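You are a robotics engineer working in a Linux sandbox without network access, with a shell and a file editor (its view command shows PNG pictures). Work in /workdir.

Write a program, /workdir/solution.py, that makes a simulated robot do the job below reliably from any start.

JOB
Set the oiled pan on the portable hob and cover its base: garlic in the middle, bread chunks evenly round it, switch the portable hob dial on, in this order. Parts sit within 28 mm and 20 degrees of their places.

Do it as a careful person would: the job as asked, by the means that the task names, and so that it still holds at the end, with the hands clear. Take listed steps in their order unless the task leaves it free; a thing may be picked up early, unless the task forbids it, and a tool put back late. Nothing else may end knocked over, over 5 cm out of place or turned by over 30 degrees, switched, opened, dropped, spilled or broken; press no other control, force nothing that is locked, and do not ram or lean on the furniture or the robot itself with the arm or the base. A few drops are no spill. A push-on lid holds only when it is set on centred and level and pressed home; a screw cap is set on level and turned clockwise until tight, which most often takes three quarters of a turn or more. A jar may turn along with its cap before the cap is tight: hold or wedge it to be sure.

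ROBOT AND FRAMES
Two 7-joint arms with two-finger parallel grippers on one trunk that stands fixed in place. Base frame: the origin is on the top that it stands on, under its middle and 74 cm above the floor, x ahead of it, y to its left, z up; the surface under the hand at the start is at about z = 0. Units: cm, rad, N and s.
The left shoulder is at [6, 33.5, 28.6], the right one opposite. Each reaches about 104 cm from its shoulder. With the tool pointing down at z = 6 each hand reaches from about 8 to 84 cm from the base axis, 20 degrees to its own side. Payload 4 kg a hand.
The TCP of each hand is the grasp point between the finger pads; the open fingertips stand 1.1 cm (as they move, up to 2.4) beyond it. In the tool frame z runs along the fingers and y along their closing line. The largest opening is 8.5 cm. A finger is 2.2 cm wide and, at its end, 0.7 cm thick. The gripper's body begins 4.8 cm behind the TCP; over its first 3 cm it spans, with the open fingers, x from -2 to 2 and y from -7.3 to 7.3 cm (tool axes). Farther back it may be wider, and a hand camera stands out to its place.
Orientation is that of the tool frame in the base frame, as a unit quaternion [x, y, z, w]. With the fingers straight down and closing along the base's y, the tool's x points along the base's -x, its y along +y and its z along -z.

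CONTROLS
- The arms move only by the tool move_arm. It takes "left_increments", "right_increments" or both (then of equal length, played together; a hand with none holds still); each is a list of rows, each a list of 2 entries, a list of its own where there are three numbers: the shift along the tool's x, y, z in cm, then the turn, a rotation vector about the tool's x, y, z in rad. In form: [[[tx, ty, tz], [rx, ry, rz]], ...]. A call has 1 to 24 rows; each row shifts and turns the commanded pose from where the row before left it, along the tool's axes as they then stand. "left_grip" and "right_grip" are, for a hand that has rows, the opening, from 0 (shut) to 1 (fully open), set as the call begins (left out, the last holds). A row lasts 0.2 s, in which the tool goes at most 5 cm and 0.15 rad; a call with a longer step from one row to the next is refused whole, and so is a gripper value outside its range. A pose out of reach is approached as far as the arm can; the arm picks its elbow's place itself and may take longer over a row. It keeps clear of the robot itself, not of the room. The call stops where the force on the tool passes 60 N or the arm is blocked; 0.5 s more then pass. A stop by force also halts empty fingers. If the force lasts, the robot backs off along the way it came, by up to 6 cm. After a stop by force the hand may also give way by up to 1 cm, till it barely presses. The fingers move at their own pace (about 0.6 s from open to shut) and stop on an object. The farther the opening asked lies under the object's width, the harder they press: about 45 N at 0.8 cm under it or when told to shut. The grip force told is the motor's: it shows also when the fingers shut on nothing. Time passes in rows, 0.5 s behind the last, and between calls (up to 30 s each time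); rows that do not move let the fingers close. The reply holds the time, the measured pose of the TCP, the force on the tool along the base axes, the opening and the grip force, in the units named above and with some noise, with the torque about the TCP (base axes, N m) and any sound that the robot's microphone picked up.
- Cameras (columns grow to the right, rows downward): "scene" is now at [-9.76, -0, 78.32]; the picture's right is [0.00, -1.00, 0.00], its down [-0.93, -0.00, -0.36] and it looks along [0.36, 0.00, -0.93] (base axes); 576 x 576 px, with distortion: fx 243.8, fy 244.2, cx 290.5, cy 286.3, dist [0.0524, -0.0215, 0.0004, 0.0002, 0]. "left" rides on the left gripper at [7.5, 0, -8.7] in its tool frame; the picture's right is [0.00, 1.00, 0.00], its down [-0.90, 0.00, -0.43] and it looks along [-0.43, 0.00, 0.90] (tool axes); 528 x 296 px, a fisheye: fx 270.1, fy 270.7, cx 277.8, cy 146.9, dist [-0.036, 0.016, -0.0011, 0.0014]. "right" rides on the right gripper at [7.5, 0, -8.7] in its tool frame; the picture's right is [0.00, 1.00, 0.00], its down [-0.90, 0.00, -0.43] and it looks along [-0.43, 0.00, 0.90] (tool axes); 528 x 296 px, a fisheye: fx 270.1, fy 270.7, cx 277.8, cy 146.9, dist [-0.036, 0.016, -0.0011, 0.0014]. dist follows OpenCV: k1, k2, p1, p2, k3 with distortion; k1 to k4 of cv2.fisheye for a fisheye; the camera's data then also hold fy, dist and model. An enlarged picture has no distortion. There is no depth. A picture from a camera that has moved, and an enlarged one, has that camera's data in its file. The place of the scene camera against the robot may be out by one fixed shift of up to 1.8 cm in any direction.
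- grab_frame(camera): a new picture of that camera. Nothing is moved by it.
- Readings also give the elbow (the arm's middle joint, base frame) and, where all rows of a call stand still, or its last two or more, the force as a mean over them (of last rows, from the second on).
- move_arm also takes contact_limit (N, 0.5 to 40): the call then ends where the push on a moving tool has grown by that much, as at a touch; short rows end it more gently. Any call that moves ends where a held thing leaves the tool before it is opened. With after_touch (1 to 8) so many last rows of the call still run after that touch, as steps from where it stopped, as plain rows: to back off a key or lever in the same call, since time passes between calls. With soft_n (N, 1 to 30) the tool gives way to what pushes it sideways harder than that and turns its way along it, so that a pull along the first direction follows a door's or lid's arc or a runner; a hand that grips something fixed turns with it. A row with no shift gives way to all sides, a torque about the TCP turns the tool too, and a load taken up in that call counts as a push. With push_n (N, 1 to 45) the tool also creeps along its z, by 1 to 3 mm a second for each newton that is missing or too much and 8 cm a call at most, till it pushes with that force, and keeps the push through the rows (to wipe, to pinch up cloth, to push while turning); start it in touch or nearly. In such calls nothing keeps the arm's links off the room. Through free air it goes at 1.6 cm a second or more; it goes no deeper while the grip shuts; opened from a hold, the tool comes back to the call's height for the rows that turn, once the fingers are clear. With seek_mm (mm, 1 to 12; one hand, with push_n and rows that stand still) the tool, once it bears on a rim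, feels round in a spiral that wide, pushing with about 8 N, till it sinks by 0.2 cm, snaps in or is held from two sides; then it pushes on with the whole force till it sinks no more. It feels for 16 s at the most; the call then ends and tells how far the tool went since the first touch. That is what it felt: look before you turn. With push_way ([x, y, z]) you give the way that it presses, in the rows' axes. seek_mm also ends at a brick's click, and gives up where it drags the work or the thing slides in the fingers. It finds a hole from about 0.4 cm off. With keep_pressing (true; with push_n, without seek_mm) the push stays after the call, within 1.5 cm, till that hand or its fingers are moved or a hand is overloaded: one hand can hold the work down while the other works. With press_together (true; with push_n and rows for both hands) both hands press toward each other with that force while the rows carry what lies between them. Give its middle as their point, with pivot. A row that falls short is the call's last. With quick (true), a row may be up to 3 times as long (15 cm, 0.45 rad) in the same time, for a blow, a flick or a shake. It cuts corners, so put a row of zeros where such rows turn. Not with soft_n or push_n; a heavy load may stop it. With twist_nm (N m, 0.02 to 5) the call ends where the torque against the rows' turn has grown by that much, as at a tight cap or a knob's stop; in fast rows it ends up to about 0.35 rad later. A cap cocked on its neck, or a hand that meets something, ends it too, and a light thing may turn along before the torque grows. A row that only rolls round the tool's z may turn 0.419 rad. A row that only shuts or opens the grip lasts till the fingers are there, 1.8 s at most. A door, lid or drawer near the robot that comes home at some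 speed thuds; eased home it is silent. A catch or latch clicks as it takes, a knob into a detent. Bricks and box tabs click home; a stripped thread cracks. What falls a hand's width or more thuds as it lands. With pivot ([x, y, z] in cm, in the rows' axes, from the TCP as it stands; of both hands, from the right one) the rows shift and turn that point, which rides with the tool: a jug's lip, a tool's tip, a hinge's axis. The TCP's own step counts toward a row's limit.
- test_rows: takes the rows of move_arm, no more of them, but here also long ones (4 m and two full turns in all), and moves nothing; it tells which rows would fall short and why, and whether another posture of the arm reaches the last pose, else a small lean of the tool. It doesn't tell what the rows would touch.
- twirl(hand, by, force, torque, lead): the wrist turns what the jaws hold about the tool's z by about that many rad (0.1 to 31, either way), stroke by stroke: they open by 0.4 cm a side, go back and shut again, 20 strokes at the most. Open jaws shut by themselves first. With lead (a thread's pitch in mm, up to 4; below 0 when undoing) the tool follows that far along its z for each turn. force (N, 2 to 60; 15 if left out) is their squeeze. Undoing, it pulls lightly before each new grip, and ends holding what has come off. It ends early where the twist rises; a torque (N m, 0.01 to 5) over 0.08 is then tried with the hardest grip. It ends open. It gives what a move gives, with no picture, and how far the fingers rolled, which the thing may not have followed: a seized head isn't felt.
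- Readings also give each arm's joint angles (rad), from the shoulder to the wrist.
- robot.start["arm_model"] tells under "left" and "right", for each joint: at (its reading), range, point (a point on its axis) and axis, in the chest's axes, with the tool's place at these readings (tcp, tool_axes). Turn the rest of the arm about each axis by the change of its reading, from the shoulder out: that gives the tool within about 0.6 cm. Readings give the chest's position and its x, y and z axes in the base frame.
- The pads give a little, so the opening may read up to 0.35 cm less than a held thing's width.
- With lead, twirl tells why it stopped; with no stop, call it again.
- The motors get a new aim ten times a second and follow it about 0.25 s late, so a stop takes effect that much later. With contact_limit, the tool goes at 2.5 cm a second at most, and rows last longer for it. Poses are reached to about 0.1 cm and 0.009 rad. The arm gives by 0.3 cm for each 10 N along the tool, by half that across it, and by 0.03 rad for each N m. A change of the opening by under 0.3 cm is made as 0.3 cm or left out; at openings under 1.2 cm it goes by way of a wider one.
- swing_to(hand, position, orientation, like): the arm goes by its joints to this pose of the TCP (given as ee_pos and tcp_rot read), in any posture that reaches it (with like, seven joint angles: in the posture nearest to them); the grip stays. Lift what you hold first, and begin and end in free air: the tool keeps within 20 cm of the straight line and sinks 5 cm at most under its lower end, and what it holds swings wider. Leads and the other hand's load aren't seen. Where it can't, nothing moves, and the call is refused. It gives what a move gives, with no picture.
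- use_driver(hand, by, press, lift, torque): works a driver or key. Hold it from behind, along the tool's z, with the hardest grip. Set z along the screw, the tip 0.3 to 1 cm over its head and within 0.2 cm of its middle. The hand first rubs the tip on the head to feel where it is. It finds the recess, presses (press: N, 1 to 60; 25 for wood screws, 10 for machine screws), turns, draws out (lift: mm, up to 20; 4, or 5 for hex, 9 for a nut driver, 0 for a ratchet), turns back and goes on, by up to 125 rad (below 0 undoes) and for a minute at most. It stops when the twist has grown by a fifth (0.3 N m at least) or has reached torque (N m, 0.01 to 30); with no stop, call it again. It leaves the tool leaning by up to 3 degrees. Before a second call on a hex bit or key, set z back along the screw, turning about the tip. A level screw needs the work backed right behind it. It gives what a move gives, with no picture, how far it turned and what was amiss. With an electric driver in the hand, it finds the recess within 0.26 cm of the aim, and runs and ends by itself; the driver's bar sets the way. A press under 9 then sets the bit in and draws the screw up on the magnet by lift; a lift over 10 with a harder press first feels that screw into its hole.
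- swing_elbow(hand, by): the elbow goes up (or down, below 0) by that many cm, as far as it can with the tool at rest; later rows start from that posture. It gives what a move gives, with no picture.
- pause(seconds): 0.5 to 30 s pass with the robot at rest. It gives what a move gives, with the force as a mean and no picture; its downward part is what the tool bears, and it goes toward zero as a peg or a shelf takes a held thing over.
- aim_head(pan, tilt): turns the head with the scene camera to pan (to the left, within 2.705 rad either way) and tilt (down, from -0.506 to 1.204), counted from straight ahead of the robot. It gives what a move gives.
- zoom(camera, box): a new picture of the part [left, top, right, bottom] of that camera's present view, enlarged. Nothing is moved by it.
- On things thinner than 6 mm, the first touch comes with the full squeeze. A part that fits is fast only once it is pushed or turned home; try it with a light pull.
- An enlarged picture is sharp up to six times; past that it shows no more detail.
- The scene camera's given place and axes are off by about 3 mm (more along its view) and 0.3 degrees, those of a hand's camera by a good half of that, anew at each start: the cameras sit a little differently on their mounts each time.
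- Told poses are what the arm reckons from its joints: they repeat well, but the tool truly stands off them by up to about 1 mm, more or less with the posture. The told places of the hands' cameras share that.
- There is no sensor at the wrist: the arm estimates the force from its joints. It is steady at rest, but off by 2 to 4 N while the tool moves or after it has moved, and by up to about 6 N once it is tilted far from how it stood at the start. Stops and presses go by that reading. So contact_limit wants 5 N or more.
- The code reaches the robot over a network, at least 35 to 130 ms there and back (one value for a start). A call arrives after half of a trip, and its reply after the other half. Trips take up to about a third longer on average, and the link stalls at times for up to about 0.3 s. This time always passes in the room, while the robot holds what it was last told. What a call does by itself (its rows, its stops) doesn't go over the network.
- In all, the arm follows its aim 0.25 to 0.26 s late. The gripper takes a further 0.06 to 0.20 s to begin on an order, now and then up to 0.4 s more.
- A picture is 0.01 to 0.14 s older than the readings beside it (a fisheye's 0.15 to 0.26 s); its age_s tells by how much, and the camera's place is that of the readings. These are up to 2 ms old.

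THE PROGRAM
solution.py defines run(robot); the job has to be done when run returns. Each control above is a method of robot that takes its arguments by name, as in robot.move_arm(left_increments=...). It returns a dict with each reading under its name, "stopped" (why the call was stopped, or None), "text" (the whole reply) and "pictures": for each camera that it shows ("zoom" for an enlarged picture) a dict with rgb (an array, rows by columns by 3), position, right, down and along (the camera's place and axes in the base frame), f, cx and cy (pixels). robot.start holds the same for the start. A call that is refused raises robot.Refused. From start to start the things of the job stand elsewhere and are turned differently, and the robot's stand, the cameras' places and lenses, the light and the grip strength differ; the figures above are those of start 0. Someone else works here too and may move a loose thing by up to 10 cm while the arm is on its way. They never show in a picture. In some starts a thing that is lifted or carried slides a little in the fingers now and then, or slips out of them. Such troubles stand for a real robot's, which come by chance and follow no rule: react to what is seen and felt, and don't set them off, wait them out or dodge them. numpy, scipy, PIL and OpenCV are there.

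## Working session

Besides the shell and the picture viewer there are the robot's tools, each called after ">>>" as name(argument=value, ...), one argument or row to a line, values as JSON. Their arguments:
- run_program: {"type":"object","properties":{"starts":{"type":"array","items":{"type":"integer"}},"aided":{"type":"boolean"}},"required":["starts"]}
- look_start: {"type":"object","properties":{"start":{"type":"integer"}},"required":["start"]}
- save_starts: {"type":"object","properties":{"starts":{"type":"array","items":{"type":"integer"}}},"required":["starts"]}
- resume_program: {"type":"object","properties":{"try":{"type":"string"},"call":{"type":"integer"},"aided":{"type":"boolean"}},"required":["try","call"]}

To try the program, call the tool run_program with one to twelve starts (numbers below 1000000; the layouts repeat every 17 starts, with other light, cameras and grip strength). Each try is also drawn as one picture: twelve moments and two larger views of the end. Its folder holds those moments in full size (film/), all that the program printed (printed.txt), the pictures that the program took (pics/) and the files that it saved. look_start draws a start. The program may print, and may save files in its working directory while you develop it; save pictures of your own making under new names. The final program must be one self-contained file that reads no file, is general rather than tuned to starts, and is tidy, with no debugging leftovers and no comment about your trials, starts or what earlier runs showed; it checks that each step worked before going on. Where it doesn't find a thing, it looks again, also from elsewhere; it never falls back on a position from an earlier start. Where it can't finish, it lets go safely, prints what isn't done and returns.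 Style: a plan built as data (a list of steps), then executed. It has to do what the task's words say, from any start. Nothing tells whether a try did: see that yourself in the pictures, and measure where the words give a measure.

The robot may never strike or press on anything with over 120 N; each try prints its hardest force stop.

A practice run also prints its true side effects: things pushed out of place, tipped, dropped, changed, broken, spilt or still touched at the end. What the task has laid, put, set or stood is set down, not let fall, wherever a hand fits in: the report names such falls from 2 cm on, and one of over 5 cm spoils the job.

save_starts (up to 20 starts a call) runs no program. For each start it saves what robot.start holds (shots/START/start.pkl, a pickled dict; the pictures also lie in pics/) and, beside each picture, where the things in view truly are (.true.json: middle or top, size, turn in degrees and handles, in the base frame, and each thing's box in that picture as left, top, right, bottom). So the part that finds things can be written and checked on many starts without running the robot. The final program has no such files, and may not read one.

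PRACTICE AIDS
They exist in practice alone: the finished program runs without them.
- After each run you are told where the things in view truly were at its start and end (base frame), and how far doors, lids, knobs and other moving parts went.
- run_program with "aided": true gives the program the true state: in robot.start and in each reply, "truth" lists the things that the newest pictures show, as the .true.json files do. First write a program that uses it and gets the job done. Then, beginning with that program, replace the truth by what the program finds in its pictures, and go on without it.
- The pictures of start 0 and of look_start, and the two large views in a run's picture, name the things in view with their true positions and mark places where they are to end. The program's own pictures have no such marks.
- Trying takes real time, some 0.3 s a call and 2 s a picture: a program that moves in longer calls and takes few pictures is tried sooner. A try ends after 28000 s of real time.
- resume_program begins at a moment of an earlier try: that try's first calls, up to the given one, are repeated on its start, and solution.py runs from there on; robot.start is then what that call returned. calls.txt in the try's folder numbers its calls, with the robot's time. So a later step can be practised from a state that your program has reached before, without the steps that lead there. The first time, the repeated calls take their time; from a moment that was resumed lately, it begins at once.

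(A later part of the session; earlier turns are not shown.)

```bash
cd /workdir && cat dev/p1_geom.py dev/p7_room.py
```

```text
# ------------------------------------------------------------------ poses and pictures

UP = np.array([0.0, 0.0, 1.0])


class Trouble(Exception):
    """A move or a look did not give what it should."""


def pose(place=(0, 0, 0), rotation=np.eye(3)):
    """One pose, or one for each of many places, as 4 x 4 matrices."""
    result = np.tile(np.eye(4), (*np.shape(place)[:-1], 1, 1))
    result[..., :3, :3], result[..., :3, 3] = rotation, place
    return result


def spin(axis, angle):
    """The poses that turn about the x (0), y (1) or z (2) axis."""
    a, b = (axis + 1) % 3, (axis + 2) % 3
    result = np.tile(np.eye(4), (*np.shape(angle), 1, 1))
    result[..., a, a] = result[..., b, b] = np.cos(angle)
    result[..., b, a], result[..., a, b] = np.sin(angle), -np.sin(angle)
    return result


def upright(place, yaw):
    return pose(place) @ spin(2, yaw)


def downward(place, yaw, pitch=0.0):
    """A tool pose with the fingers down, the camera on the side of yaw, and the fingers pitched towards it."""
    return upright(place, yaw) @ spin(0, np.pi) @ spin(1, pitch)


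def raised(frame, height):
    return pose(np.multiply.outer(height, UP)) @ frame


def backed(tool, distance):
    return tool @ pose(np.multiply.outer(distance, -UP))


def carry(frames, points):
    """Points given in one or many frames, in the axes that those frames stand in."""
    return points @ np.swapaxes(frames[..., :3, :3], -1, -2) + frames[..., None, :3, 3]


def heading(angle):
    return np.stack([np.cos(angle), np.sin(angle), 0 * angle], -1)


def yaw_of(frame):
    return np.arctan2(frame[1, 0], frame[0, 0])


def tilt_of(frames):
    return np.arccos(np.clip(frames[..., 2, 2], -1, 1))


def wrapped(angle):
    return (angle + np.pi) % (2 * np.pi) - np.pi


def lattice(xs, ys):
    """A grid of points on the plane z = 0."""
    return np.dstack([*np.meshgrid(xs, ys), np.zeros((len(ys), len(xs)))])


def turns(count):
    return np.arange(count) * 2 * np.pi / count


def length(vectors):
    return np.linalg.norm(vectors, axis=-1)


def apart(a, b):
    """Distance and angle between two poses."""
    cosine = (np.trace(a[:3, :3].T @ b[:3, :3]) - 1) / 2
    return length(a[:3, 3] - b[:3, 3]), np.arccos(np.clip(cosine, -1, 1))


def between(a, b, share):
    turn = Rotation.from_matrix(a[:3, :3].T @ b[:3, :3]).as_rotvec()
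    return pose(a[:3, 3] + share * (b[:3, 3] - a[:3, 3]), a[:3, :3] @ Rotation.from_rotvec(share * turn).as_matrix())


class Picture:
    """A hand camera's picture, with the geometry that links its pixels to the base frame."""

    def __init__(self, data):
        self.rgb = data.get("rgb")
        self.eye = np.array(data["position"], float)
        self.axes = np.array([data["right"], data["down"], data["along"]], float)
        self.focal = np.array([data["f"], data.get("fy", data["f"])])
        self.middle = np.array([data["cx"], data["cy"]])
        self.bend = data["dist"] if data.get("model") == "fisheye" else None

    def pixels(self, points):
        local = (points - self.eye) @ self.axes.T
        if self.bend is None:
            return self.middle + self.focal * local[..., :2] / local[..., 2:]
        radius = length(local[..., :2]) + 1e-9
        angle = np.arctan2(radius, local[..., 2])
        bent = angle * np.polyval([*self.bend[::-1], 1], angle ** 2)
        return self.middle + self.focal * local[..., :2] * (bent / radius)[..., None]

    def ground(self, pixels, level):
        """Where pixels of an enlarged picture lie on a level plane."""
        rays = (pixels - self.middle) / self.focal @ self.axes[:2] + self.axes[2]
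        return self.eye + rays * (level - self.eye[2]) / np.minimum(rays[..., 2:], -1e-3)

    def shows(self, points, border=0.0):
        at = self.pixels(points)
        ahead = (points - self.eye) @ self.axes[2] > 0.6 * length(points - self.eye)
        return ahead & (at >= border).all(-1) & (at <= np.array(self.rgb.shape[1::-1]) - 1 - border).all(-1)

    def scale_at(self, point):
        """Pixels per centimetre at a point."""
        return self.focal[0] / length(point - self.eye)

    def around(self, point, radius, pixel):
        """The part of an enlarged picture round a point, reduced to pixels of that size where it is finer."""
        middle, scale = self.pixels(point), self.scale_at(point)
        low, high = (np.clip(middle + side * radius * scale, 0, self.rgb.shape[1::-1]).astype(int) for side in (-1, 1))
        size = np.rint((high - low) * min(1, 1 / (pixel * scale))).astype(int)
        part, factor = copy(self), size / (high - low)
        part.rgb = cv2.resize(self.rgb[low[1]:high[1], low[0]:high[0]], size.tolist(), interpolation=cv2.INTER_AREA)
        part.focal, part.middle = self.focal * factor, (self.middle - low + 0.5) * factor - 0.5
        return part

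    def sample(self, image, points):
        """The image, which has this picture's size, where a grid of points falls in it."""
        at = self.pixels(points).astype(np.float32)
        return cv2.remap(image, at[..., 0], at[..., 1], cv2.INTER_LINEAR)


# ------------------------------------------------------------------ solids, as functions that tell how far off points are

def beyond(excess):
    return length(np.maximum(excess, 0)) + np.minimum(excess.max(-1), 0)


def block(frame, low, high):
    back, middle, half = inv(frame), np.add(low, high) / 2, np.subtract(high, low) / 2
    return lambda points: beyond(np.abs(carry(back, points) - middle) - half)


def column(foot, radius, top):
    return lambda points: beyond(np.stack([length(points[..., :2] - foot[:2]) - radius, points[..., 2] - top], -1))


def off_segment(points, a, b):
    along = np.subtract(b, a)
    share = np.clip((points - a) @ along / (along @ along), 0, 1)
    return length(points - a - share[..., None] * along)


def clearance(solids, frames, balls):
    """The least gap between the solids and a set of balls (x, y, z, radius) that is given in one or many frames."""
    centres = carry(frames, balls[..., :3])
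    return np.min([(solid(centres) - balls[..., 3]).min(-1) for solid in solids], axis=0)


def as_balls(points):
    return np.concatenate([points, 0 * points[..., :1]], -1)


# ------------------------------------------------------------------ the room, and ways to move things in it

APPROACH, LIFT, STEEPEST_GRIP = 8.0, 5.0, 1.35
FINGER_GAPS = {0.7: 0.0, 0.35: 0.8}
RELEASE_GAP, SQUEEZED_GAP, LEAST_ROOM = 0.15, -0.15, 0.15
SURFACE_TRUST, BOARD_LEEWAY = 0.15, 4.0
TIP_SPREAD = 0.2, 0.2, 0.2, 0.1, 0.1, 0.15
PAN_BALLS = np.array([(*(radius * heading(turn))[:2], z, size) for turn in turns(24)
                      for radius, z, size in ((OIL_RADIUS, 0.4, 0.4), (RIM_RADIUS, RIM_HEIGHT, 0.1))]
                     + [(*point, HANDLE_RADIUS) for point in np.linspace(*HANDLE, 7)])


@dataclass(eq=False)
class Part:
    kind: Kind
    frame: np.ndarray


@dataclass(eq=False)
class Move:
    """How a part is gripped (the tool's pose in its frame, the width, the fingers' gap) and where it is put."""
    part: Part
    grip: np.ndarray
    width: float
    gap: float
    goal: np.ndarray
    cost: float
    lifted: bool = True


def overlaps(part, others):
    """Whether the core of a part lies within any of some others."""
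    core = carry(part.frame, np.vstack([0.6 * part.kind.corners, [0, 0, 0]]))
    return any(other.kind.solid(other.frame)(core).min() < PART_GIVE for other in others)


def most_convincing(candidates, wanted, least):
    """Of pairs (part, merit), the best parts that can all be there at once, and of each kind no more than are wanted."""
    parts = []
    for part, merit in sorted(candidates, key=lambda pair: -pair[1]):
        if (merit > least and sum(other.kind is part.kind for other in parts) < wanted[part.kind]
                and not overlaps(part, parts) and not any(overlaps(other, [part]) for other in parts)):
            parts.append(part)
    return parts


def pan_solid(frame):
    back = inv(frame)

    def distance(points):
        local = carry(back, points)
        section = np.stack([length(local[..., :2]), local[..., 2]], -1)
        wall = off_segment(section, (OIL_RADIUS + 0.2, PAN_FLOOR), (RIM_RADIUS - 0.15, RIM_HEIGHT)) - 0.15
        base = beyond(section - (OIL_RADIUS, PAN_FLOOR - SURFACE_TRUST))
        return np.min([wall, base, off_segment(local, *HANDLE) - HANDLE_RADIUS], axis=0)
    return distance


class Room:
    """Where things stand, as far as they have been seen."""

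    def __init__(self, arms):
        self.arms, self.parts = arms, []
        self.hob = self.pan = self.board = self.leaflet = None
        self.left_edge = self.board_home = None
        self.failed_grips, self.vacant_spots = [], []

    def note_pan(self, frame):
        """The room is taken to be bare no farther to the left than the pan or the left arm have been seen to reach."""
        self.pan = frame
        reach = carry(frame, PAN_BALLS[:, :3])[:, 1].max() + 4
        self.left_edge = max(self.left_edge or self.arms[0].shoulder[1] + 18, reach)

    def note_board(self, frame):
        self.board = frame
        if self.board_home is None and frame is not None:
            self.board_home = frame[:3, 3]

    def solids(self, arm, without=None, carried=()):
        """All that this arm must keep off."""
        found = [lambda points: points[..., 2] + SURFACE_TRUST, column(np.zeros(3), 6, 10), column(np.zeros(3), 4, 90)]
        found += [column(other.foot, 6, other.shoulder[2] + 6) for other in self.arms]
        found += [other.solid() for other in self.arms if other is not arm]
        if self.hob is not None:
            found += [block(self.hob, *HOB_CORNERS), column(self.dial, DIAL_RADIUS, self.dial[2])]
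        if self.board is not None:
            found.append(block(self.board, (-BOARD_HALF, -BOARD_HALF, -BOARD_TOP), (BOARD_HALF, BOARD_HALF, -SURFACE_TRUST)))
        if self.leaflet is not None:
            found.append(block(self.leaflet, (-0.2, -LEAFLET_HALF - 2.5, -3), (8, LEAFLET_HALF + 2.5, LEAFLET_LENGTH)))
        if self.pan is not None:
            found.append(lambda points: self.left_edge - points[..., 1])
            found += [pan_solid(self.pan)] if without is not self.pan else []
        return found + [part.kind.solid(part.frame) for part in self.parts if part is not without and part not in carried]

    @property
    def dial(self):
        return carry(self.hob, DIAL[None])[0]

    def in_pan(self, point):
        return self.pan is not None and length(point[:2] - self.pan[:2, 3]) < RIM_RADIUS

    def levels_at(self, point, margin=1.0, pan=True):
        """The heights of the surfaces on which something at this point may stand."""
        if pan and self.in_pan(point):
            return [self.pan[2, 3] + PAN_FLOOR]
        offs = {level: off[0] for level, off in self.off_tops(point[None]).items()}
        return [level for level, off in offs.items() if off < margin] + ([0.0] if min(offs.values()) > -margin else [])

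    def off_tops(self, points):
        """How far points lie outside the outlines of the hob and the board, under the heights of their tops."""
        tops = {HOB_TOP: (self.hob, *HOB_CORNERS), BOARD_TOP: (self.board, [-BOARD_HALF] * 2, [BOARD_HALF] * 2)}
        return {level: block(frame, (*low[:2], -99), (*high[:2], 99))(points)
                for level, (frame, low, high) in tops.items() if frame is not None}

    def could_hold(self, point):
        """Whether a part could lie here: not far above a surface, and not on the dial or in the leaflet's print."""
        behind = (-0.5, -LEAFLET_HALF - 2, -9), (40, LEAFLET_HALF + 2, 40)
        in_print = self.leaflet is not None and block(self.leaflet, *behind)(point[None])[0] < 0
        in_robot = min(length((point - foot)[:2]) for foot in (np.zeros(3), *(arm.foot for arm in self.arms))) < 6
        return (not in_print and not in_robot and length(point - self.dial) > 2.5
                and any(0 < point[2] - level < 4.5 for level in self.levels_at(point, 2.5)))

    def places_under(self, picture, pixel, height):
        """The points at a height above some surface that a pixel may show."""
        levels = {0.0, BOARD_TOP, HOB_TOP} | ({self.pan[2, 3] + PAN_FLOOR} if self.pan is not None else set())
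        points = {level: picture.ground(pixel, level + height) for level in sorted(levels)}
        return [point for level, point in points.items() if level in self.levels_at(point) and self.could_hold(point)]

    def covers(self, point):
        """The outlines of things that can hide a part at this point, or be taken for a piece of it."""
        (x0, y0, _), (x1, y1, _) = HOB_CORNERS
        neighbours = [part for part in self.parts if 2.4 < length(part.frame[:3, 3] - point) < 7.5]
        found = [carry(part.frame, part.kind.corners) for part in neighbours]
        if point[2] < HOB_TOP:
            found.append(carry(self.hob, lattice(np.linspace(x0, x1, 9), np.linspace(y0, y1, 9)).reshape(-1, 3)))
        if self.pan is not None and not self.in_pan(point):
            found.append(carry(self.pan, RIM_RADIUS * heading(turns(24)) + RIM_HEIGHT * UP))
        return found

    def crowding(self, arm, part, feet):
        """How ill each point suits a part: for want of room, or as it lies near the trunk or the table's edge."""
        balls = np.array([(*(radius * heading(turn))[:2], height, 0) for turn in turns(12)
                          for radius, height in ((0, 1), (3, 1), (6, 2.5), (9, 2.5), (12, 2.5))])
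        gaps = np.array([clearance(self.solids(arm, part), pose(feet), ball[None]) for ball in balls])
        outlying = np.min(list(self.off_tops(feet).values()), axis=0)
        return (100 * (np.clip(1 - gaps, 0, 2).T / (2 + length(balls[:, :2])) ** 2).sum(1)
                + 0.2 * abs(length(feet - arm.shoulder * [1, 1, 0]) - 36) + np.maximum(18 - feet[:, 0], 0)
                + 2 * np.maximum(outlying, 0) + 20 * np.maximum(outlying - 9, 0))

    def free_spot(self, arm, part):
        """A level place with room round it, where the arm is at ease."""
        points = lattice(np.arange(17, 56, 1.5), np.arange(-54, 0, 1.5)).reshape(-1, 3)
        levels = [self.levels_at(point, 4.0) for point in points]
        points = np.array([point + level[0] * UP for point, level in zip(points, levels) if level in ([0.0], [BOARD_TOP])])
        return points[self.crowding(arm, part, points).argmin()]

    def next_view(self, arm, part, distance, pictures):
        """A tool pose near the present one from which a part is in plain sight, and from another side than before."""
        point, solids = part.frame[:3, 3], self.solids(arm, part)
        tools = np.array([arm.aimed_at(point, distance, yaw, pitch)
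                          for yaw in turns(18) for pitch in (0.25, -0.05, -0.35, -0.65, 0.55, 0.8)])
        ways = ((tools @ arm.mount)[:, :3, 3] - point) / distance
        lines = as_balls(ways[:, None] * np.arange(2.5, 20, 1.0)[:, None])
        costs = (2 * np.maximum(2.0 - clearance(solids, pose(point), lines), 0) + np.arccos(np.minimum(ways[:, 2], 1))
< truncated lines 335-359 >
...0 ** failures - 1) / 2

    def failures_at(self, part):
        return sum(apart(tool, part.frame)[0] < 4 for tool in self.failed_grips)

    def forget_failed_grips(self):
        """The latest grip has worked, so those that failed near it no longer count."""
        self.failed_grips = [tool for tool in self.failed_grips if apart(tool, self.failed_grips[-1])[0] > 4]

    def best_move(self, arm, part, grips, rests, spots, limit):
        """The least awkward move under a cost limit, or None. Each grip puts the part at its rest on one of the spots."""
        picks, puts = part.frame @ grips.poses, rests @ grips.poses
        costs = self.grip_costs(part.frame, grips) + slant_cost(puts) + lean_cost(rests)
        order, best = np.argsort(costs)[:np.sum(costs < limit)], None
        for batch, (gap, dearer) in product(np.array_split(order, len(order) // 300 + 1), FINGER_GAPS.items()):
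            batch = batch[costs[batch] + dearer < limit]
            picked = costs[batch] + dearer + self.access(arm, part, picks[batch], grips.widths[batch], gap)
            for spot in spots:
                batch, picked = batch[picked < limit], picked[picked < limit] + 0.1
                total = picked + self.access(arm, part, spot @ puts[batch], grips.widths[batch], RELEASE_GAP)
                if len(total) and total.min() < limit:
                    i, limit = batch[total.argmin()], total.min()
                    best = Move(part, grips.poses[i], grips.widths[i], gap, spot @ rests[i], limit)
        return best

    def move_to(self, arm, part, goal, limit):
        """A move that sets the part level on its goal, or just beside it where the neighbours crowd that."""
        spots = goal @ pose([(0, 0, 0), (0, 0.25, 0), (0, -0.25, 0), (-0.5, 0, 0), (0, 0.6, 0), (0, -0.6, 0)])
        corners, grips = as_balls(part.kind.corners), part.kind.firm
        free = clearance(self.solids(arm, part), raised(spots, 0.4), corners) > PART_GIVE
        return self.best_move(arm, part, grips, np.tile(np.eye(4), (len(grips.poses), 1, 1)), spots[free], limit)

    def awkwardness(self, arm, part, frame):
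        """The drawback of the best plain grip from above that a part would allow at a pose."""
        grips = part.kind.firm
        costs = self.grip_costs(frame, grips)
        plain = np.argsort(costs)[:300]
        cramped = self.access(arm, part, frame @ grips.poses[plain], grips.widths[plain], max(FINGER_GAPS))
        return min((costs[plain] + cramped).min(), 8)

    def choose(self, arm, parts, goal, crowded):
        """The part to take to a goal next. Those that a plain upright grip suits are saved for the crowded places."""
        def hindrance(part):
            grips = part.kind.firm
            plain = (tilt_of(grips.poses) > np.pi - 0.1) & (abs(grips.poses[:, 1, 1]) > 0.99)
            cramped = self.access(arm, part, part.frame @ grips.poses[plain], grips.widths[plain], max(FINGER_GAPS))
            return min(cramped.min(), 9) + 9 * tilt_of(part.frame)

        parts = sorted(parts, key=hindrance)
        for part in parts if crowded else parts[::-1]:
            if len(parts) == 1 or self.move_to(arm, part, goal, 3.5):
                return part
        return next((part for part in parts if self.move_aside(arm, part, goal, part.kind.firm)), parts[0])

    def spots_before(self, arm, part, goal):
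        """Frames on a free spot, first those from which the wrist need hardly turn to take the part on to its goal."""
        spot = self.free_spot(arm, part)
        swings = [np.arctan2(*(point - arm.shoulder)[1::-1]) for point in (spot, goal[:3, 3])]
        return upright(spot, yaw_of(goal) + swings[0] - swings[1] + np.radians([0, 45, -45, 90, -90, 135, -135, 180]))

    def move_aside(self, arm, part, goal, grips, limit=35.0):
        """A move to a free spot that leaves the part as near upright as one of the grips can."""
        return self.best_move(arm, part, grips, most_upright(part.kind, grips), self.spots_before(arm, part, goal), limit)

    def ways_out(self, arm, part, share):
        """Straight ways along its surface on which that share of a part gets to more room, with their drawbacks."""
        whole, core = (as_balls(carry(raised(part.frame, 0.3), size * part.kind.corners)) for size in (1, share))
        lowest = carry(part.frame, part.kind.corners)[:, 2].min()
        level = min(self.levels_at(part.frame[:3, 3], 2), key=lambda level: abs(level - lowest))
        foot, solids, found = part.frame[:3, 3] * [1, 1, 0] + level * UP, self.solids(arm, part), []
        here = 0.3 * self.crowding(arm, part, foot[None])[0] + self.awkwardness(arm, part, part.frame)
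        for yaw in [*(yaw_of(self.hob) + turns(16)), *(yaw_of(self.board) + turns(4) if self.board is not None else [])]:
            shifts = np.outer(np.arange(29), heading(yaw))
            rubs, gaps = (np.minimum.accumulate(clearance(solids, pose(shifts), balls)) for balls in (whole, core))
            costs = 0.3 * self.crowding(arm, part, foot + shifts) + 0.1 * length(shifts) - 5 * np.minimum(rubs, 0)
            ends = [end for end in np.argsort(costs) if end > 3 and gaps[end] > min(gaps[0], 0) - 0.05
                    and self.levels_at(foot + shifts[end], 2) == [level]]
            found += [(pose(shifts[:end + 1]), costs[end] + self.awkwardness(arm, part, pose(shifts[end]) @ part.frame))
                      for end in ends[:1]]
        return sorted(((way, cost) for way, cost in found if cost < here - 1), key=lambda pair: pair[1])

    def passes(self, arm, part, tools, width, least):
        """Whether the hand has room all along a way, and to leave it at its end."""
        return (arm.reaches(tools) and clearance(self.solids(arm, part), tools, hand_balls(width)).min() > least
                and self.access(arm, part, tools[-1:], [width], RELEASE_GAP, least)[0] < np.inf)

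    def pinches(self, arm, part):
        """Grips from above on a part as it lies, found by trial: where it is hemmed in, a corner may have to do."""
        solids, tips = self.solids(arm, part), tips_from_above(part.frame[:3, 3], 24000, (-1, 0, -0.5), (1, 0, 1.3))

        def merits(tips):
            grips = part.kind.pinches(part.frame, tips)
            balls = np.hstack([hand_balls(np.maximum(grips.widths, 0), gap) for gap in (min(FINGER_GAPS), SQUEEZED_GAP)])
            gaps = clearance(solids, part.frame @ grips.poses, balls)
            return -self.grip_costs(part.frame, grips) - tightness(gaps) - 9 * np.maximum(grips.costs - 3, 0)

        roomy, _ = polished(merits, tips[np.argsort(-merits(tips))[:30]], TIP_SPREAD)
        grips = part.kind.pinches(part.frame, np.vstack([tips, roomy]))
        return grips.where(grips.costs < 3.5)

    def drag(self, arm, part, grips):
        """A move that draws a hemmed-in part along its surface into the open."""
        picks, holds = part.frame @ grips.poses, []
        for gap, dearer in FINGER_GAPS.items():
            costs = self.grip_costs(part.frame, grips) + dearer + self.access(arm, part, picks, grips.widths, gap)
            holds += [(i, gap, costs[i]) for i in np.argsort(costs)[:40] if costs[i] < np.inf]
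        pairs = product(holds, self.ways_out(arm, part, 1.0) if holds else [])
        for (i, gap, cost), (way, _) in sorted(pairs, key=lambda pair: pair[0][2] + pair[1][1]):
            if self.passes(arm, part, way @ picks[i], grips.widths[i], LEAST_ROOM):
                return Move(part, grips.poses[i], grips.widths[i], gap, way[-1] @ part.frame, cost, lifted=False)
        return None

    def push(self, arm, part):
        """A move that pushes a part into the open with shut fingers. It can turn, so only its core must pass."""
        solids, seeds = self.solids(arm, part), tips_from_above(part.frame[:3, 3], 3000, (-1.3, -1.3, -1), (1.3, 1.3, 1.3))
        for way, _ in self.ways_out(arm, part, 0.5):
            def merits(tips):
                pushes = part.kind.pushes(part.frame, tips, way[1, :3, 3])
                tools = pose(np.linspace(0, way[-1, :3, 3], 4))[:, None] @ part.frame @ pushes.poses
                gaps = clearance(solids, tools, hand_balls(SHUT)).min(0)
                return -self.grip_costs(part.frame, pushes) - tightness(gaps)

            tips, scores = polished(merits, seeds[np.argsort(-merits(seeds))[:10]], TIP_SPREAD)
            pushes = part.kind.pushes(part.frame, tips[np.argsort(-scores)], way[1, :3, 3])
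            for grip, cost in zip(pushes.poses, pushes.costs):
                tools = way @ part.frame @ grip
                if (cost < 8 and self.access(arm, part, tools[:1], [SHUT], 0, 0)[0] < np.inf
                        and self.passes(arm, part, tools, SHUT, 0)):
                    return Move(part, grip, SHUT, 0, way[-1] @ part.frame, cost, lifted=False)
        return None

    def move_nearer(self, arm, part, goal):
        """A move after which a part is easier to take to its goal: by a firm grip if one has room and can right it.

        Where grips fail, every second try is to draw the part into the open."""
        firm, rather_drag = self.move_aside(arm, part, goal, part.kind.firm), self.failures_at(part) % 2
        if firm and tilt_of(firm.goal) < 0.6 and firm.cost < 12 and not rather_drag:
            return firm
        pinches = self.pinches(arm, part)
        across = pinches.where(pinches.widths < part.kind.widest + 0.2)
        if rather_drag and (drag := self.drag(arm, part, across)):
            return drag
        if firm:
            return self.move_aside(arm, part, goal, across, firm.cost - 2) or firm
        would_topple = 0.15 < tilt_of(part.frame) < 1.1
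        return (would_topple and self.move_aside(arm, part, goal, across, 7.5) or self.drag(arm, part, across)
                or self.move_aside(arm, part, goal, across) or self.push(arm, part) or self.drag(arm, part, pinches))

    def blocker(self, arm, part, goal):
        """A chunk without which a part could be moved, found by thinking the nearest ones away in turn; or None."""
        chunks, room = [other for other in self.parts if other is not part and other.kind.name == Chunk.name], copy(self)
        for chunk in sorted(chunks, key=lambda chunk: apart(chunk.frame, part.frame)[0])[:4]:
            room.parts = [other for other in room.parts if other is not chunk]
            if room.move_nearer(arm, part, goal):
                return chunk
        return None

    def board_way(self, arm, part):
        """Where shut fingers can stand over the board, and a shift within its leeway that frees a part beside it."""
        bare, centre, edge = copy(self), part.frame[:3, 3], np.linspace(-BOARD_HALF, BOARD_HALF, 17)
        bare.board, bare.parts, top = None, [], lattice(edge, edge).reshape(-1, 3)
        shifts = np.vstack([(0, 0, 0), self.board_home + BOARD_LEEWAY * heading(turns(16)) - self.board[:3, 3]])
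        gaps = np.array([solid(carry(pose(shifts) @ self.board, top)).min(1) for solid in bare.solids(arm)])
        no_nearer = (gaps > np.minimum(gaps[:, :1], 4) - 0.5).all(0)
        offs = np.where(no_nearer, self.off_tops(centre - shifts)[BOARD_TOP], -np.inf)
        if not -0.5 < offs[0] < min(3.5, offs.max() - 1.5):
            return None
        spots = carry(self.board, 0.5 * top) + (fingertip(SHUT) + 1) * UP
        tools, shift = downward(spots[:, None], turns(4)).reshape(-1, 4, 4), pose(shifts[offs.argmax()])
        costs = self.access(arm, part, tools, np.full(len(tools), SHUT), 1.0) + 0.3 * length((tools - self.board)[:, :2, 3])
        costs[~arm.reaches(shift @ tools[:, None])] = np.inf
        return (tools[costs.argmin()], shift) if costs.min() < np.inf else None

    def pan_move(self, arm, goal):
        """A grip on the pan's rim, and a path that takes the pan to its goal, turning it as far as one grip can."""
        solids, hand = self.solids(arm, self.pan), hand_balls(0.4, 1.3)
        around = self.solids(arm, self.pan, [part for part in self.parts if self.in_pan(part.frame[:3, 3])])
        height, turn = max(goal[2, 3], self.pan[2, 3]) + 2.6, wrapped(yaw_of(goal) - yaw_of(self.pan))
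        lifted = raised(self.pan, height - self.pan[2, 3])
        ways = [turn, turn - np.sign(turn) * 2 * np.pi, 0.7 * turn, 0.4 * turn, 0, -0.4 * turn]
        sides = sorted(turns(24)[2:-1], key=lambda side: abs(abs(wrapped(side)) - 0.7))
        for way, side, flip, lateness in product(ways, sides, (0, np.pi), (1, 2.5, 0.4)):
            grip = (spin(2, side) @ pose((RIM_RADIUS - 0.1, 0, RIM_HEIGHT)) @ spin(1, WALL_LEAN)
                    @ downward((0, 0, -0.8), np.pi / 2 + flip))
            shares = eased(int(max(apart(self.pan, goal)[0] / 1.6, abs(way) / 0.06)) + 4)
            places = lifted[:3, 3] + np.outer(shares, goal[:3, 3] - lifted[:3, 3]) * [1, 1, 0]
            turned = np.interp(shares, [0, lateness / (1 + lateness), 1], [0, 1 / (1 + lateness), 1])
            level = upright(places, yaw_of(self.pan) + way * turned)
            end = raised(level[-1], goal[2, 3] - height)
            tools = np.array([backed(self.pan @ grip, APPROACH), self.pan @ grip, lifted @ grip, *(level @ grip),
                              end @ grip, backed(end @ grip, APPROACH)])
            if (arm.reaches(tools) and clearance(solids, tools[:2], hand).min() > 0.4
                    and clearance(around, tools, hand).min() > 0.4
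                    and clearance(around, np.array([*level, raised(end, 0.5)]), PAN_BALLS).min() > 0.4):
                return grip, line(self.pan, lifted, 1.2) + list(level)
        raise Trouble("no grip on the pan's rim can take it to the hob")


def tightness(gaps):
    return 8 * np.maximum(0.5 - gaps, 0) + 30 * np.maximum(0.2 - gaps, 0)


def slant_cost(tools):
    slants = np.pi - tilt_of(tools)
    return np.where(slants < STEEPEST_GRIP, 1.2 * slants ** 2, np.inf)


def lean_cost(rests):
    """The drawback of letting go of a part that leans: from far enough over it may not right itself."""
    return np.interp(tilt_of(rests), [0, 0.3, 0.7, np.pi], [0, 0.9, 4, 21])


def most_upright(kind, grips):
    """For each grip, the part's pose on the plane z = 0 that leans least while the hand stays off that plane."""
    axes = np.cross(grips.poses[:, :3, 2], -UP) + [1e-6, 0, 0]
    axes /= length(axes)[:, None]
    rests, left = np.tile(spin(0, np.pi), (len(axes), 1, 1)), np.arange(len(axes))
    for lean in np.radians(np.arange(0, 170, 8)):
        frames = pose(np.zeros((len(left), 3)), Rotation.from_rotvec(lean * axes[left]).as_matrix())
        frames = raised(frames, -(frames[:, 2, :3] @ kind.corners.T).min(1))
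        tools, balls = frames @ grips.poses[left], hand_balls(grips.widths[left], RELEASE_GAP)
        heights = (balls[..., :3] @ tools[:, 2, :3, None])[..., 0] + tools[:, 2, 3:] - 1.25 * balls[..., 3]
        fits = heights.min(1) > 0.1
        rests[left[fits]], left = frames[fits], left[~fits]
        if not len(left):
            break
    return rests
```

```bash
cd /workdir && sed -n 138,170p dev/p7_room.py; cat dev/p6_parts.py; grep -n "def hand_balls" -B22 -A22 dev/p2_arm.py
```

```text
        if self.pan is not None and not self.in_pan(point):
            found.append(carry(self.pan, RIM_RADIUS * heading(turns(24)) + RIM_HEIGHT * UP))
        return found

    def crowding(self, arm, part, feet):
        """How ill each point suits a part: for want of room, or as it lies near the trunk or the table's edge."""
        balls = np.array([(*(radius * heading(turn))[:2], height, 0) for turn in turns(12)
                          for radius, height in ((0, 1), (3, 1), (6, 2.5), (9, 2.5), (12, 2.5))])
        gaps = np.array([clearance(self.solids(arm, part), pose(feet), ball[None]) for ball in balls])
        outlying = np.min(list(self.off_tops(feet).values()), axis=0)
        return (100 * (np.clip(1 - gaps, 0, 2).T / (2 + length(balls[:, :2])) ** 2).sum(1)
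                + 0.2 * abs(length(feet - arm.shoulder * [1, 1, 0]) - 36) + np.maximum(18 - feet[:, 0], 0)
                + 2 * np.maximum(outlying, 0) + 20 * np.maximum(outlying - 9, 0))

    def free_spot(self, arm, part):
        """A level place with room round it, where the arm is at ease."""
        points = lattice(np.arange(17, 56, 1.5), np.arange(-54, 0, 1.5)).reshape(-1, 3)
        levels = [self.levels_at(point, 4.0) for point in points]
        points = np.array([point + level[0] * UP for point, level in zip(points, levels) if level in ([0.0], [BOARD_TOP])])
        return points[self.crowding(arm, part, points).argmin()]

    def next_view(self, arm, part, distance, pictures):
        """A tool pose near the present one from which a part is in plain sight, and from another side than before."""
        point, solids = part.frame[:3, 3], self.solids(arm, part)
        tools = np.array([arm.aimed_at(point, distance, yaw, pitch)
                          for yaw in turns(18) for pitch in (0.25, -0.05, -0.35, -0.65, 0.55, 0.8)])
        ways = ((tools @ arm.mount)[:, :3, 3] - point) / distance
        lines = as_balls(ways[:, None] * np.arange(2.5, 20, 1.0)[:, None])
        costs = (2 * np.maximum(2.0 - clearance(solids, pose(point), lines), 0) + np.arccos(np.minimum(ways[:, 2], 1))
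                 + 0.15 * np.abs(arm.angles(tools) - arm.angles(arm.pose)).sum(1))
        for picture in pictures:
            costs += 6 * np.maximum(0.55 - length(ways - (picture.eye - point) / distance), 0)
        usable = arm.reaches(tools[:, None]) & (clearance(solids, tools, hand_balls(arm.opening)) > 2)


# ------------------------------------------------------------------ the two kinds of part

FINEST_PIXEL = 0.05
PART_GIVE, PUSH_RUN_UP = 0.25, 1.2


@dataclass
class Grips:
    """Tool poses in a part's frame, each with the part's width between the pads and with its drawback."""
    poses: np.ndarray
    widths: np.ndarray
    costs: np.ndarray

    def where(self, chosen):
        return Grips(self.poses[chosen], self.widths[chosen], self.costs[chosen])


def tips_from_above(point, count, low, high):
    """Poses of the fingertips, turned and leaning at random, and shifted from a point within bounds."""
    random = np.random.default_rng(0)
    leans = Rotation.from_rotvec(random.normal(0, 0.35, (count, 3)) * [1, 1, 0]).as_matrix()
    turned = pose(np.tile(point, (count, 1)), leans) @ downward((0, 0, 0), random.uniform(-np.pi, np.pi, count))
    return turned @ pose(random.uniform(low, high, (count, 3)))


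class Kind:
    """A kind of part: its hull, the turns at which it commonly rests, and the grips that hold it."""
    rests = [np.eye(4)]

    def __init__(self, corners):
        hull, random = ConvexHull(corners), np.random.default_rng(0)
        self.corners, self.planes = corners, hull.equations
        self.stand, self.radius = -corners[:, 2].min(), length(corners).max()
        shares = random.dirichlet([0.5] * 3, 700 // len(hull.simplices))
        self.skin = np.vstack([corners, *(shares @ corners[hull.simplices])])
        shallow = [(grip, width, cost + 1.5) for grip, width, cost in self.grips_on(np.maximum(corners, [-9, -9, -0.5]))
                   if grip[2, 2] < -0.7 and self.stand > 1]
        self.firm = Grips(*map(np.array, zip(*self.grips_on(corners), *shallow)))

    def grips_on(self, corners):
        """Grips whose pads meet opposite corners of a hull, across it rather than from tip to tip."""
        for yaw, roll in product(turns(24), np.radians(np.arange(-75, 91, 15))):
            axes = spin(2, yaw) @ spin(0, roll)
            local = corners @ axes[:3, :3]
            weights = np.exp(np.outer([-1, 1], local[:, 1]) / 0.12)
            touches = weights @ local / weights.sum(1, keepdims=True)
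            touches[:, 1] = local[:, 1].min(), local[:, 1].max()
            width, middle = np.ptp(local[:, 1]), touches.mean(0)
            skew = length(np.diff(touches[:, ::2], axis=0)[0]) / width
            if skew > self.most_skew or width > self.widest:
                continue
            for pitch, depth, aside in product(turns(24), (0.35, 0.6, 0.9, 1.3), (-0.45, 0, 0.45)):
                grip = axes @ pose(middle) @ spin(1, pitch) @ pose((aside, 0, depth - fingertip(width - 0.3)))
                yield grip, width, 4 * skew + 0.4 * length(middle) + 1.2 * max(0.9 - depth, 0) + 0.6 * abs(aside)

    def pinches(self, frame, tips):
        """Grips on a part as it lies, with the fingers closing from many poses of their tips."""
        tips = inv(frame) @ tips
        middles, widths, costs = np.hstack([self.between_pads(batch) for batch in np.array_split(tips, 24)])
        grips = tips @ pose(np.stack([0 * widths, middles, -fingertip(np.clip(widths - 0.3, 0, FULL_OPENING))], -1))
        return Grips(grips, widths, costs)

    def between_pads(self, tips):
        """For fingertips at many poses: the middle and width of what the pads would hold, and how slippery that is."""
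        local = carry(inv(tips), self.skin)
        outside = np.maximum(abs(local[..., 0]) - PAD_HALF_WIDTH, local[..., 2])
        outer, under, inner = (np.array([np.where(outside < margin, side * local[..., 1], -9) for side in (-1, 1)])
                               for margin in (0.25, 0, -0.35))
        weights = np.exp(under / 0.12)
        touches = np.einsum("snp,npk->snk", weights / weights.sum(-1, keepdims=True), local[..., ::2])
        (left, right), taper = outer.max(-1), (outer.max(-1) - inner.max(-1)).max(0) / 0.6
        skew = length(touches[0] - touches[1]) / np.maximum(left + right, 1)
        off_centre = length(touches.mean(0) - inv(tips)[:, [0, 2], 3])
        return np.array([(right - left) / 2, left + right, 4 * skew + 4 * taper + 0.5 * off_centre])

    def pushes(self, frame, tips, way):
        """Shut fingertips at many poses, moved along a way to just behind a part; a glancing touch is their drawback."""
        skin = carry(frame, self.skin)
        local, ahead = carry(inv(tips), skin), way @ tips[:, :3, :3]

        def meetings(margin):
            half = np.array([PAD_HALF_WIDTH, SHUT / 2 + PAD_THICKNESS, PAD_LENGTH]) - margin
            bounds = np.array([local + PAD_LENGTH * UP + side * half for side in (-1, 1)]) / ahead[:, None]
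            enter, leave = bounds.min(0).max(-1), bounds.max(0).min(-1)
            return np.where(enter < leave, enter, 9 + 9 * margin)

        light, firm = meetings(0), meetings(0.25)
        weights = np.exp(-light / 0.15)
        touches = weights @ skin / weights.sum(1, keepdims=True) - frame[:3, 3]
        off_centre = abs(touches @ np.cross(way, UP)) + np.maximum(touches[:, 2], 0)
        costs = 4 * (firm.min(1) - light.min(1)) - 1 + 3 * off_centre
        tools = pose(np.outer(light.min(1) - PUSH_RUN_UP, way)) @ backed(tips, fingertip(SHUT))
        return Grips(inv(frame) @ tools, np.full(len(tools), SHUT), costs)

    def solid(self, frame):
        planes = self.planes @ inv(frame)

        def distance(points):
            result = length(points - frame[:3, 3]) - self.radius
            close = result < 1.5
            result[close] = np.maximum(result[close], (points[close] @ planes[:, :3].T + planes[:, 3]).max(-1))
            return result + PART_GIVE
        return distance


class Chunk(Kind):
    """Bread is known by its crumb and crust, pixel by pixel."""
    name, steepest, convincing, clearly_better = "bread chunk", np.pi / 2, 0.65, 1.06
    most_skew, widest, squeeze = 0.42, 4.3, 0.8

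    def __init__(self):
        super().__init__(CHUNK_HULL)

    def evidence(self, rgb, white, visible):
        """Glare and deep shade within the bread look like specks of background; they count for nothing."""
        other, crumb, crust, cut = np.moveaxis(bread_shares(rgb, white), -1, 0)
        other = cv2.morphologyEx(other, cv2.MORPH_OPEN, cv2.getStructuringElement(cv2.MORPH_ELLIPSE, (21, 21)))
        gains = other + crumb + crust + cut, crumb + cut / 2 - other, crust - crumb - cut / 2, (cut - crumb) / 2
        return [row_sums(gain * visible) for gain in gains]

    def agreement(self, evidence, project, pixel):
        """How much of the picture each pose explains, and how much it could explain at best."""
        rim = outline(project(self.corners))
        most, total = (enclosed(sums, rim)[0] for sums in evidence[:2])
        for sums, face in zip(evidence[2:], (CHUNK_CRUST, CHUNK_CUT)):
            gain, area = enclosed(sums, project(face))
            total += gain * (area > 0)
        return total * pixel ** 2 / 14, most * pixel ** 2 / 14

    def likely_pixels(self, rgb, white, pixel):
        return peaks(blurred(1 - bread_shares(rgb, white)[..., 0], 1.0 / pixel), 1.4 / pixel, 0.35, 14)


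class Clove(Kind):
    """Garlic is as pale as the table, so it is known by its outline and by the brown stain on its root."""
    rests = [np.eye(4), spin(1, 0.2) @ spin(0, 2.67), spin(1, -0.12) @ spin(0, -2.49)]
    name, steepest, convincing, clearly_better = "garlic clove", 0.6, 0.8, 1.22
    most_skew, widest, squeeze = 0.7, 2.6, 1.0

    def __init__(self):
        super().__init__(np.array([[x, y + wide * np.cos(turn), max(z + high * np.sin(turn), CLOVE_FLAT)]
                                   for x, y, z, wide, high in CLOVE_SECTIONS for turn in turns(12)]))

    def evidence(self, rgb, white, visible):
        return (row_sums(visible), row_sums(unlike_garlic(rgb, white) * visible), edge_field(rgb) * visible[..., None],
                blurred(tones(rgb, white)[..., 0], 2))

    def agreement(self, evidence, project, pixel):
        """How much of the picture each pose explains, and how much it could explain at best."""
        rim = outline(project(self.corners))
        (seen, area), (unlike, _) = (enclosed(sums, rim) for sums in evidence[:2])
        root, middle = cv2.remap(evidence[3], project(CLOVE_ROOT_AND_MIDDLE).astype(np.float32), None, cv2.INTER_LINEAR).T
        stain = np.interp(root - middle, [0.03, 0.12, 0.3, 0.4], [0, 0.15, 0.15, 0])
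        return edge_support(evidence[2], rim) + stain - unlike / area, seen / area

    def likely_pixels(self, rgb, white, pixel):
        field, half = edge_field(rgb), int(2 / pixel)
        best = np.zeros(rgb.shape[:2], np.float32)
        for yaw in turns(36):
            rim = outline(carry(spin(2, yaw), self.corners)[None, :, :2] * [1, -1] / pixel)[0]
            edges = np.roll(rim, -1, 0) - rim
            doubled = 2 * np.arctan2(edges[:, 1], edges[:, 0])
            kernel = np.zeros((2 * half + 1, 2 * half + 1, 2), np.float32)
            np.add.at(kernel, tuple(np.rint(rim + edges / 2 + half).astype(int).T[::-1]),
                      heading(doubled)[:, :2] * length(edges)[:, None] / length(edges).sum())
            best = np.maximum(best, sum(cv2.filter2D(field[..., i], -1, kernel[..., i]) for i in range(2)))
        return peaks(best - blurred(unlike_garlic(rgb, white), 0.5 / pixel), 1.5 / pixel, 0.25, 3)


class Sight:
    """What one picture tells about the pose of a part near a point. Pixels on the covers tell nothing."""

    def __init__(self, kind, picture, white, near, covers=()):
        self.kind, self.picture = kind, picture.around(near, kind.radius + 2.5, FINEST_PIXEL)
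        self.pixel = 1 / self.picture.scale_at(near)
        visible = np.ones(self.picture.rgb.shape[:2], np.uint8)
        for cover in covers:
            shown = cover[(cover - picture.eye) @ picture.axes[2] > 3]
            if len(shown) > 2:
                cv2.fillConvexPoly(visible, cv2.convexHull(self.picture.pixels(shown).astype(np.int32)), 0)
        self.evidence = kind.evidence(self.picture.rgb, white, visible.astype(np.float32))

    def agreement(self, frames):
        return self.kind.agreement(self.evidence, lambda points: self.picture.pixels(carry(frames, points)), self.pixel)


def explained(sights, frames):
    return np.mean([sight.agreement(frames)[0] for sight in sights], axis=0)


def quality(sights, frame):
    """The share of what is in view of a part that looks as it should at this pose."""
    total, most = np.sum([sight.agreement(frame[None]) for sight in sights], axis=0)[:, 0]
    return total / max(most, 0.4 * len(sights))


def fit_part(kind, sights, near, levels):
    """The pose of a part near a point: at rest on one of the levels, unless another pose is clearly better."""
    def best_of(seeds, keep, spread):
        seeds = seeds[np.argsort(-explained(sights, seeds))[:keep]]
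        tried, scores = polished(lambda frames: explained(sights, frames), seeds, spread)
        return tried[scores.argmax()], scores.max()

    random, count = np.random.default_rng(0), 3000
    places = near + random.normal(0, 0.35, (count, 3))
    angles = random.uniform(-1, 1, (count, 3)) * (np.pi, kind.steepest, np.pi)
    level = raised(upright(places * [1, 1, 0], angles[:, 0]), kind.stand + random.choice(levels, count))
    fits = [best_of(level @ rest, 6, [0.2, 0.2, 0.05, 0, 0, 0.15]) for rest in kind.rests]
    resting, resting_score = max(fits, key=lambda fit: fit[1])
    tumbled = pose(places, Rotation.from_euler("ZYX", angles).as_matrix())
    free, free_score = best_of(np.array([resting, *tumbled]), 17, [0.22] * 6)
    return free if free_score > resting_score * kind.clearly_better and tilt_of(free) > 0.12 else resting


def refit_part(sights, frame, spread):
    """A known pose, corrected by no more than the pictures call for."""
    def score(frames):
        shift, turn = length(frames[:, :3, 3] - frame[:3, 3]), 3 - np.einsum("nij,ij->n", frames[:, :3, :3], frame[:3, :3])
        return explained(sights, frames) - 0.03 * shift - 0.08 * np.sqrt(np.abs(turn))

    tried, scores = polished(score, np.array([frame] * 6), spread)
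    return tried[scores.argmax()]
8-JOINT_RESERVES, LEAST_BENDS = np.array([0.3, 0.3, 0.05, 0.9, 0.1, 0.2]), np.array([0.3, 0.45])
9-OPEN_SPACE, BULGES, CLIMB = np.array([48, 0, 0]), (0, 4, 9, 15), 1.5
10-STILL = [[0, 0, 0], [0, 0, 0]]
11-
12-# The hand as balls (x, y, z, radius): a finger, counted from its pad's face and tip, and the rest in the tool frame.
13-PAD = np.array([(x, y, -up, 0) for x in np.linspace(-PAD_HALF_WIDTH, PAD_HALF_WIDTH, 5) for y in (0, PAD_THICKNESS)
14-                for up in np.linspace(0, 0.75 * PAD_LENGTH, 4)])
15-BACK = np.array([(side * (0.73 + 0.62 * share), 1.4 + 1.95 * share, -0.65 - 4.2 * share, 0)
16-                 for side in (-1, 0, 1) for share in np.linspace(0, 1, 7)])
17-LINK = np.array([(x, y, z, 0) for x in (-1.95, 1.95) for y, z in ((-0.3, -5.4), (1.0, -4.6), (2.3, -4.5))]
18-                + [(0, 2.0, -6.0, 1.5)])
19-FINGER = np.vstack([PAD, BACK, LINK])
20-FLANK = np.array([(0, 5.3, -5.5, 1.6), (0, 5.7, -7.6, 1.6), (0, 2.0, -6.8, 2.1), (5.0, 2.5, -16, 3.3)])
21-PALM = np.vstack([FLANK, FLANK * [1, -1, 1, 1], (0, 0, -6.8, 2.1), (-4.3, 0, -10.5, 2.7), (8.2, 0, -10, 2.7),
22-                  (0, 0, -12, 4.2), (0, 0, -16, 4.2), (0, 0, -21, 4.8), (0, 0, -26, 4.8), (0, 0, -31, 5.5)])
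23-
24-
25-def fingertip(opening):
26-    """How far the fingertips stand beyond the TCP; they swing on links."""
27-    return np.sqrt(5.75 ** 2 - (opening / 2 - 0.57) ** 2) - 3.3
28-
29-
30:def hand_balls(opening, gap=0.0):
31-    """The hand in the tool frame for one or many openings, each finger moved out by a further gap."""
32-    opening = np.asarray(opening, float)
33-    finger = FINGER + np.stack([0 * opening, opening / 2 + gap, fingertip(opening), 0 * opening], -1)[..., None, :]
34-    return np.concatenate([finger, finger * [1, -1, 1, 1], np.broadcast_to(PALM, (*opening.shape, *PALM.shape))], -2)
35-
36-
37-def eased(count):
38-    """Shares of a way, for rows that start and end gently."""
39-    pace = np.minimum(1, np.minimum(np.arange(count) + 1, count - np.arange(count)) / 2.5)
40-    return np.cumsum(pace) / pace.sum()
41-
42-
43-def line(start, goal, step=2.5, turn_step=0.12):
44-    far, turn = apart(start, goal)
45-    return [between(start, goal, share) for share in eased(int(max(far / step, turn / turn_step)) + 2)]
46-
47-
48-def straight(start, goal):
49-    """A line between two poses, or no rows at all if they are as good as the same."""
50-    return line(start, goal) if apart(start, goal)[0] > 0.05 else []
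51-
52-
```

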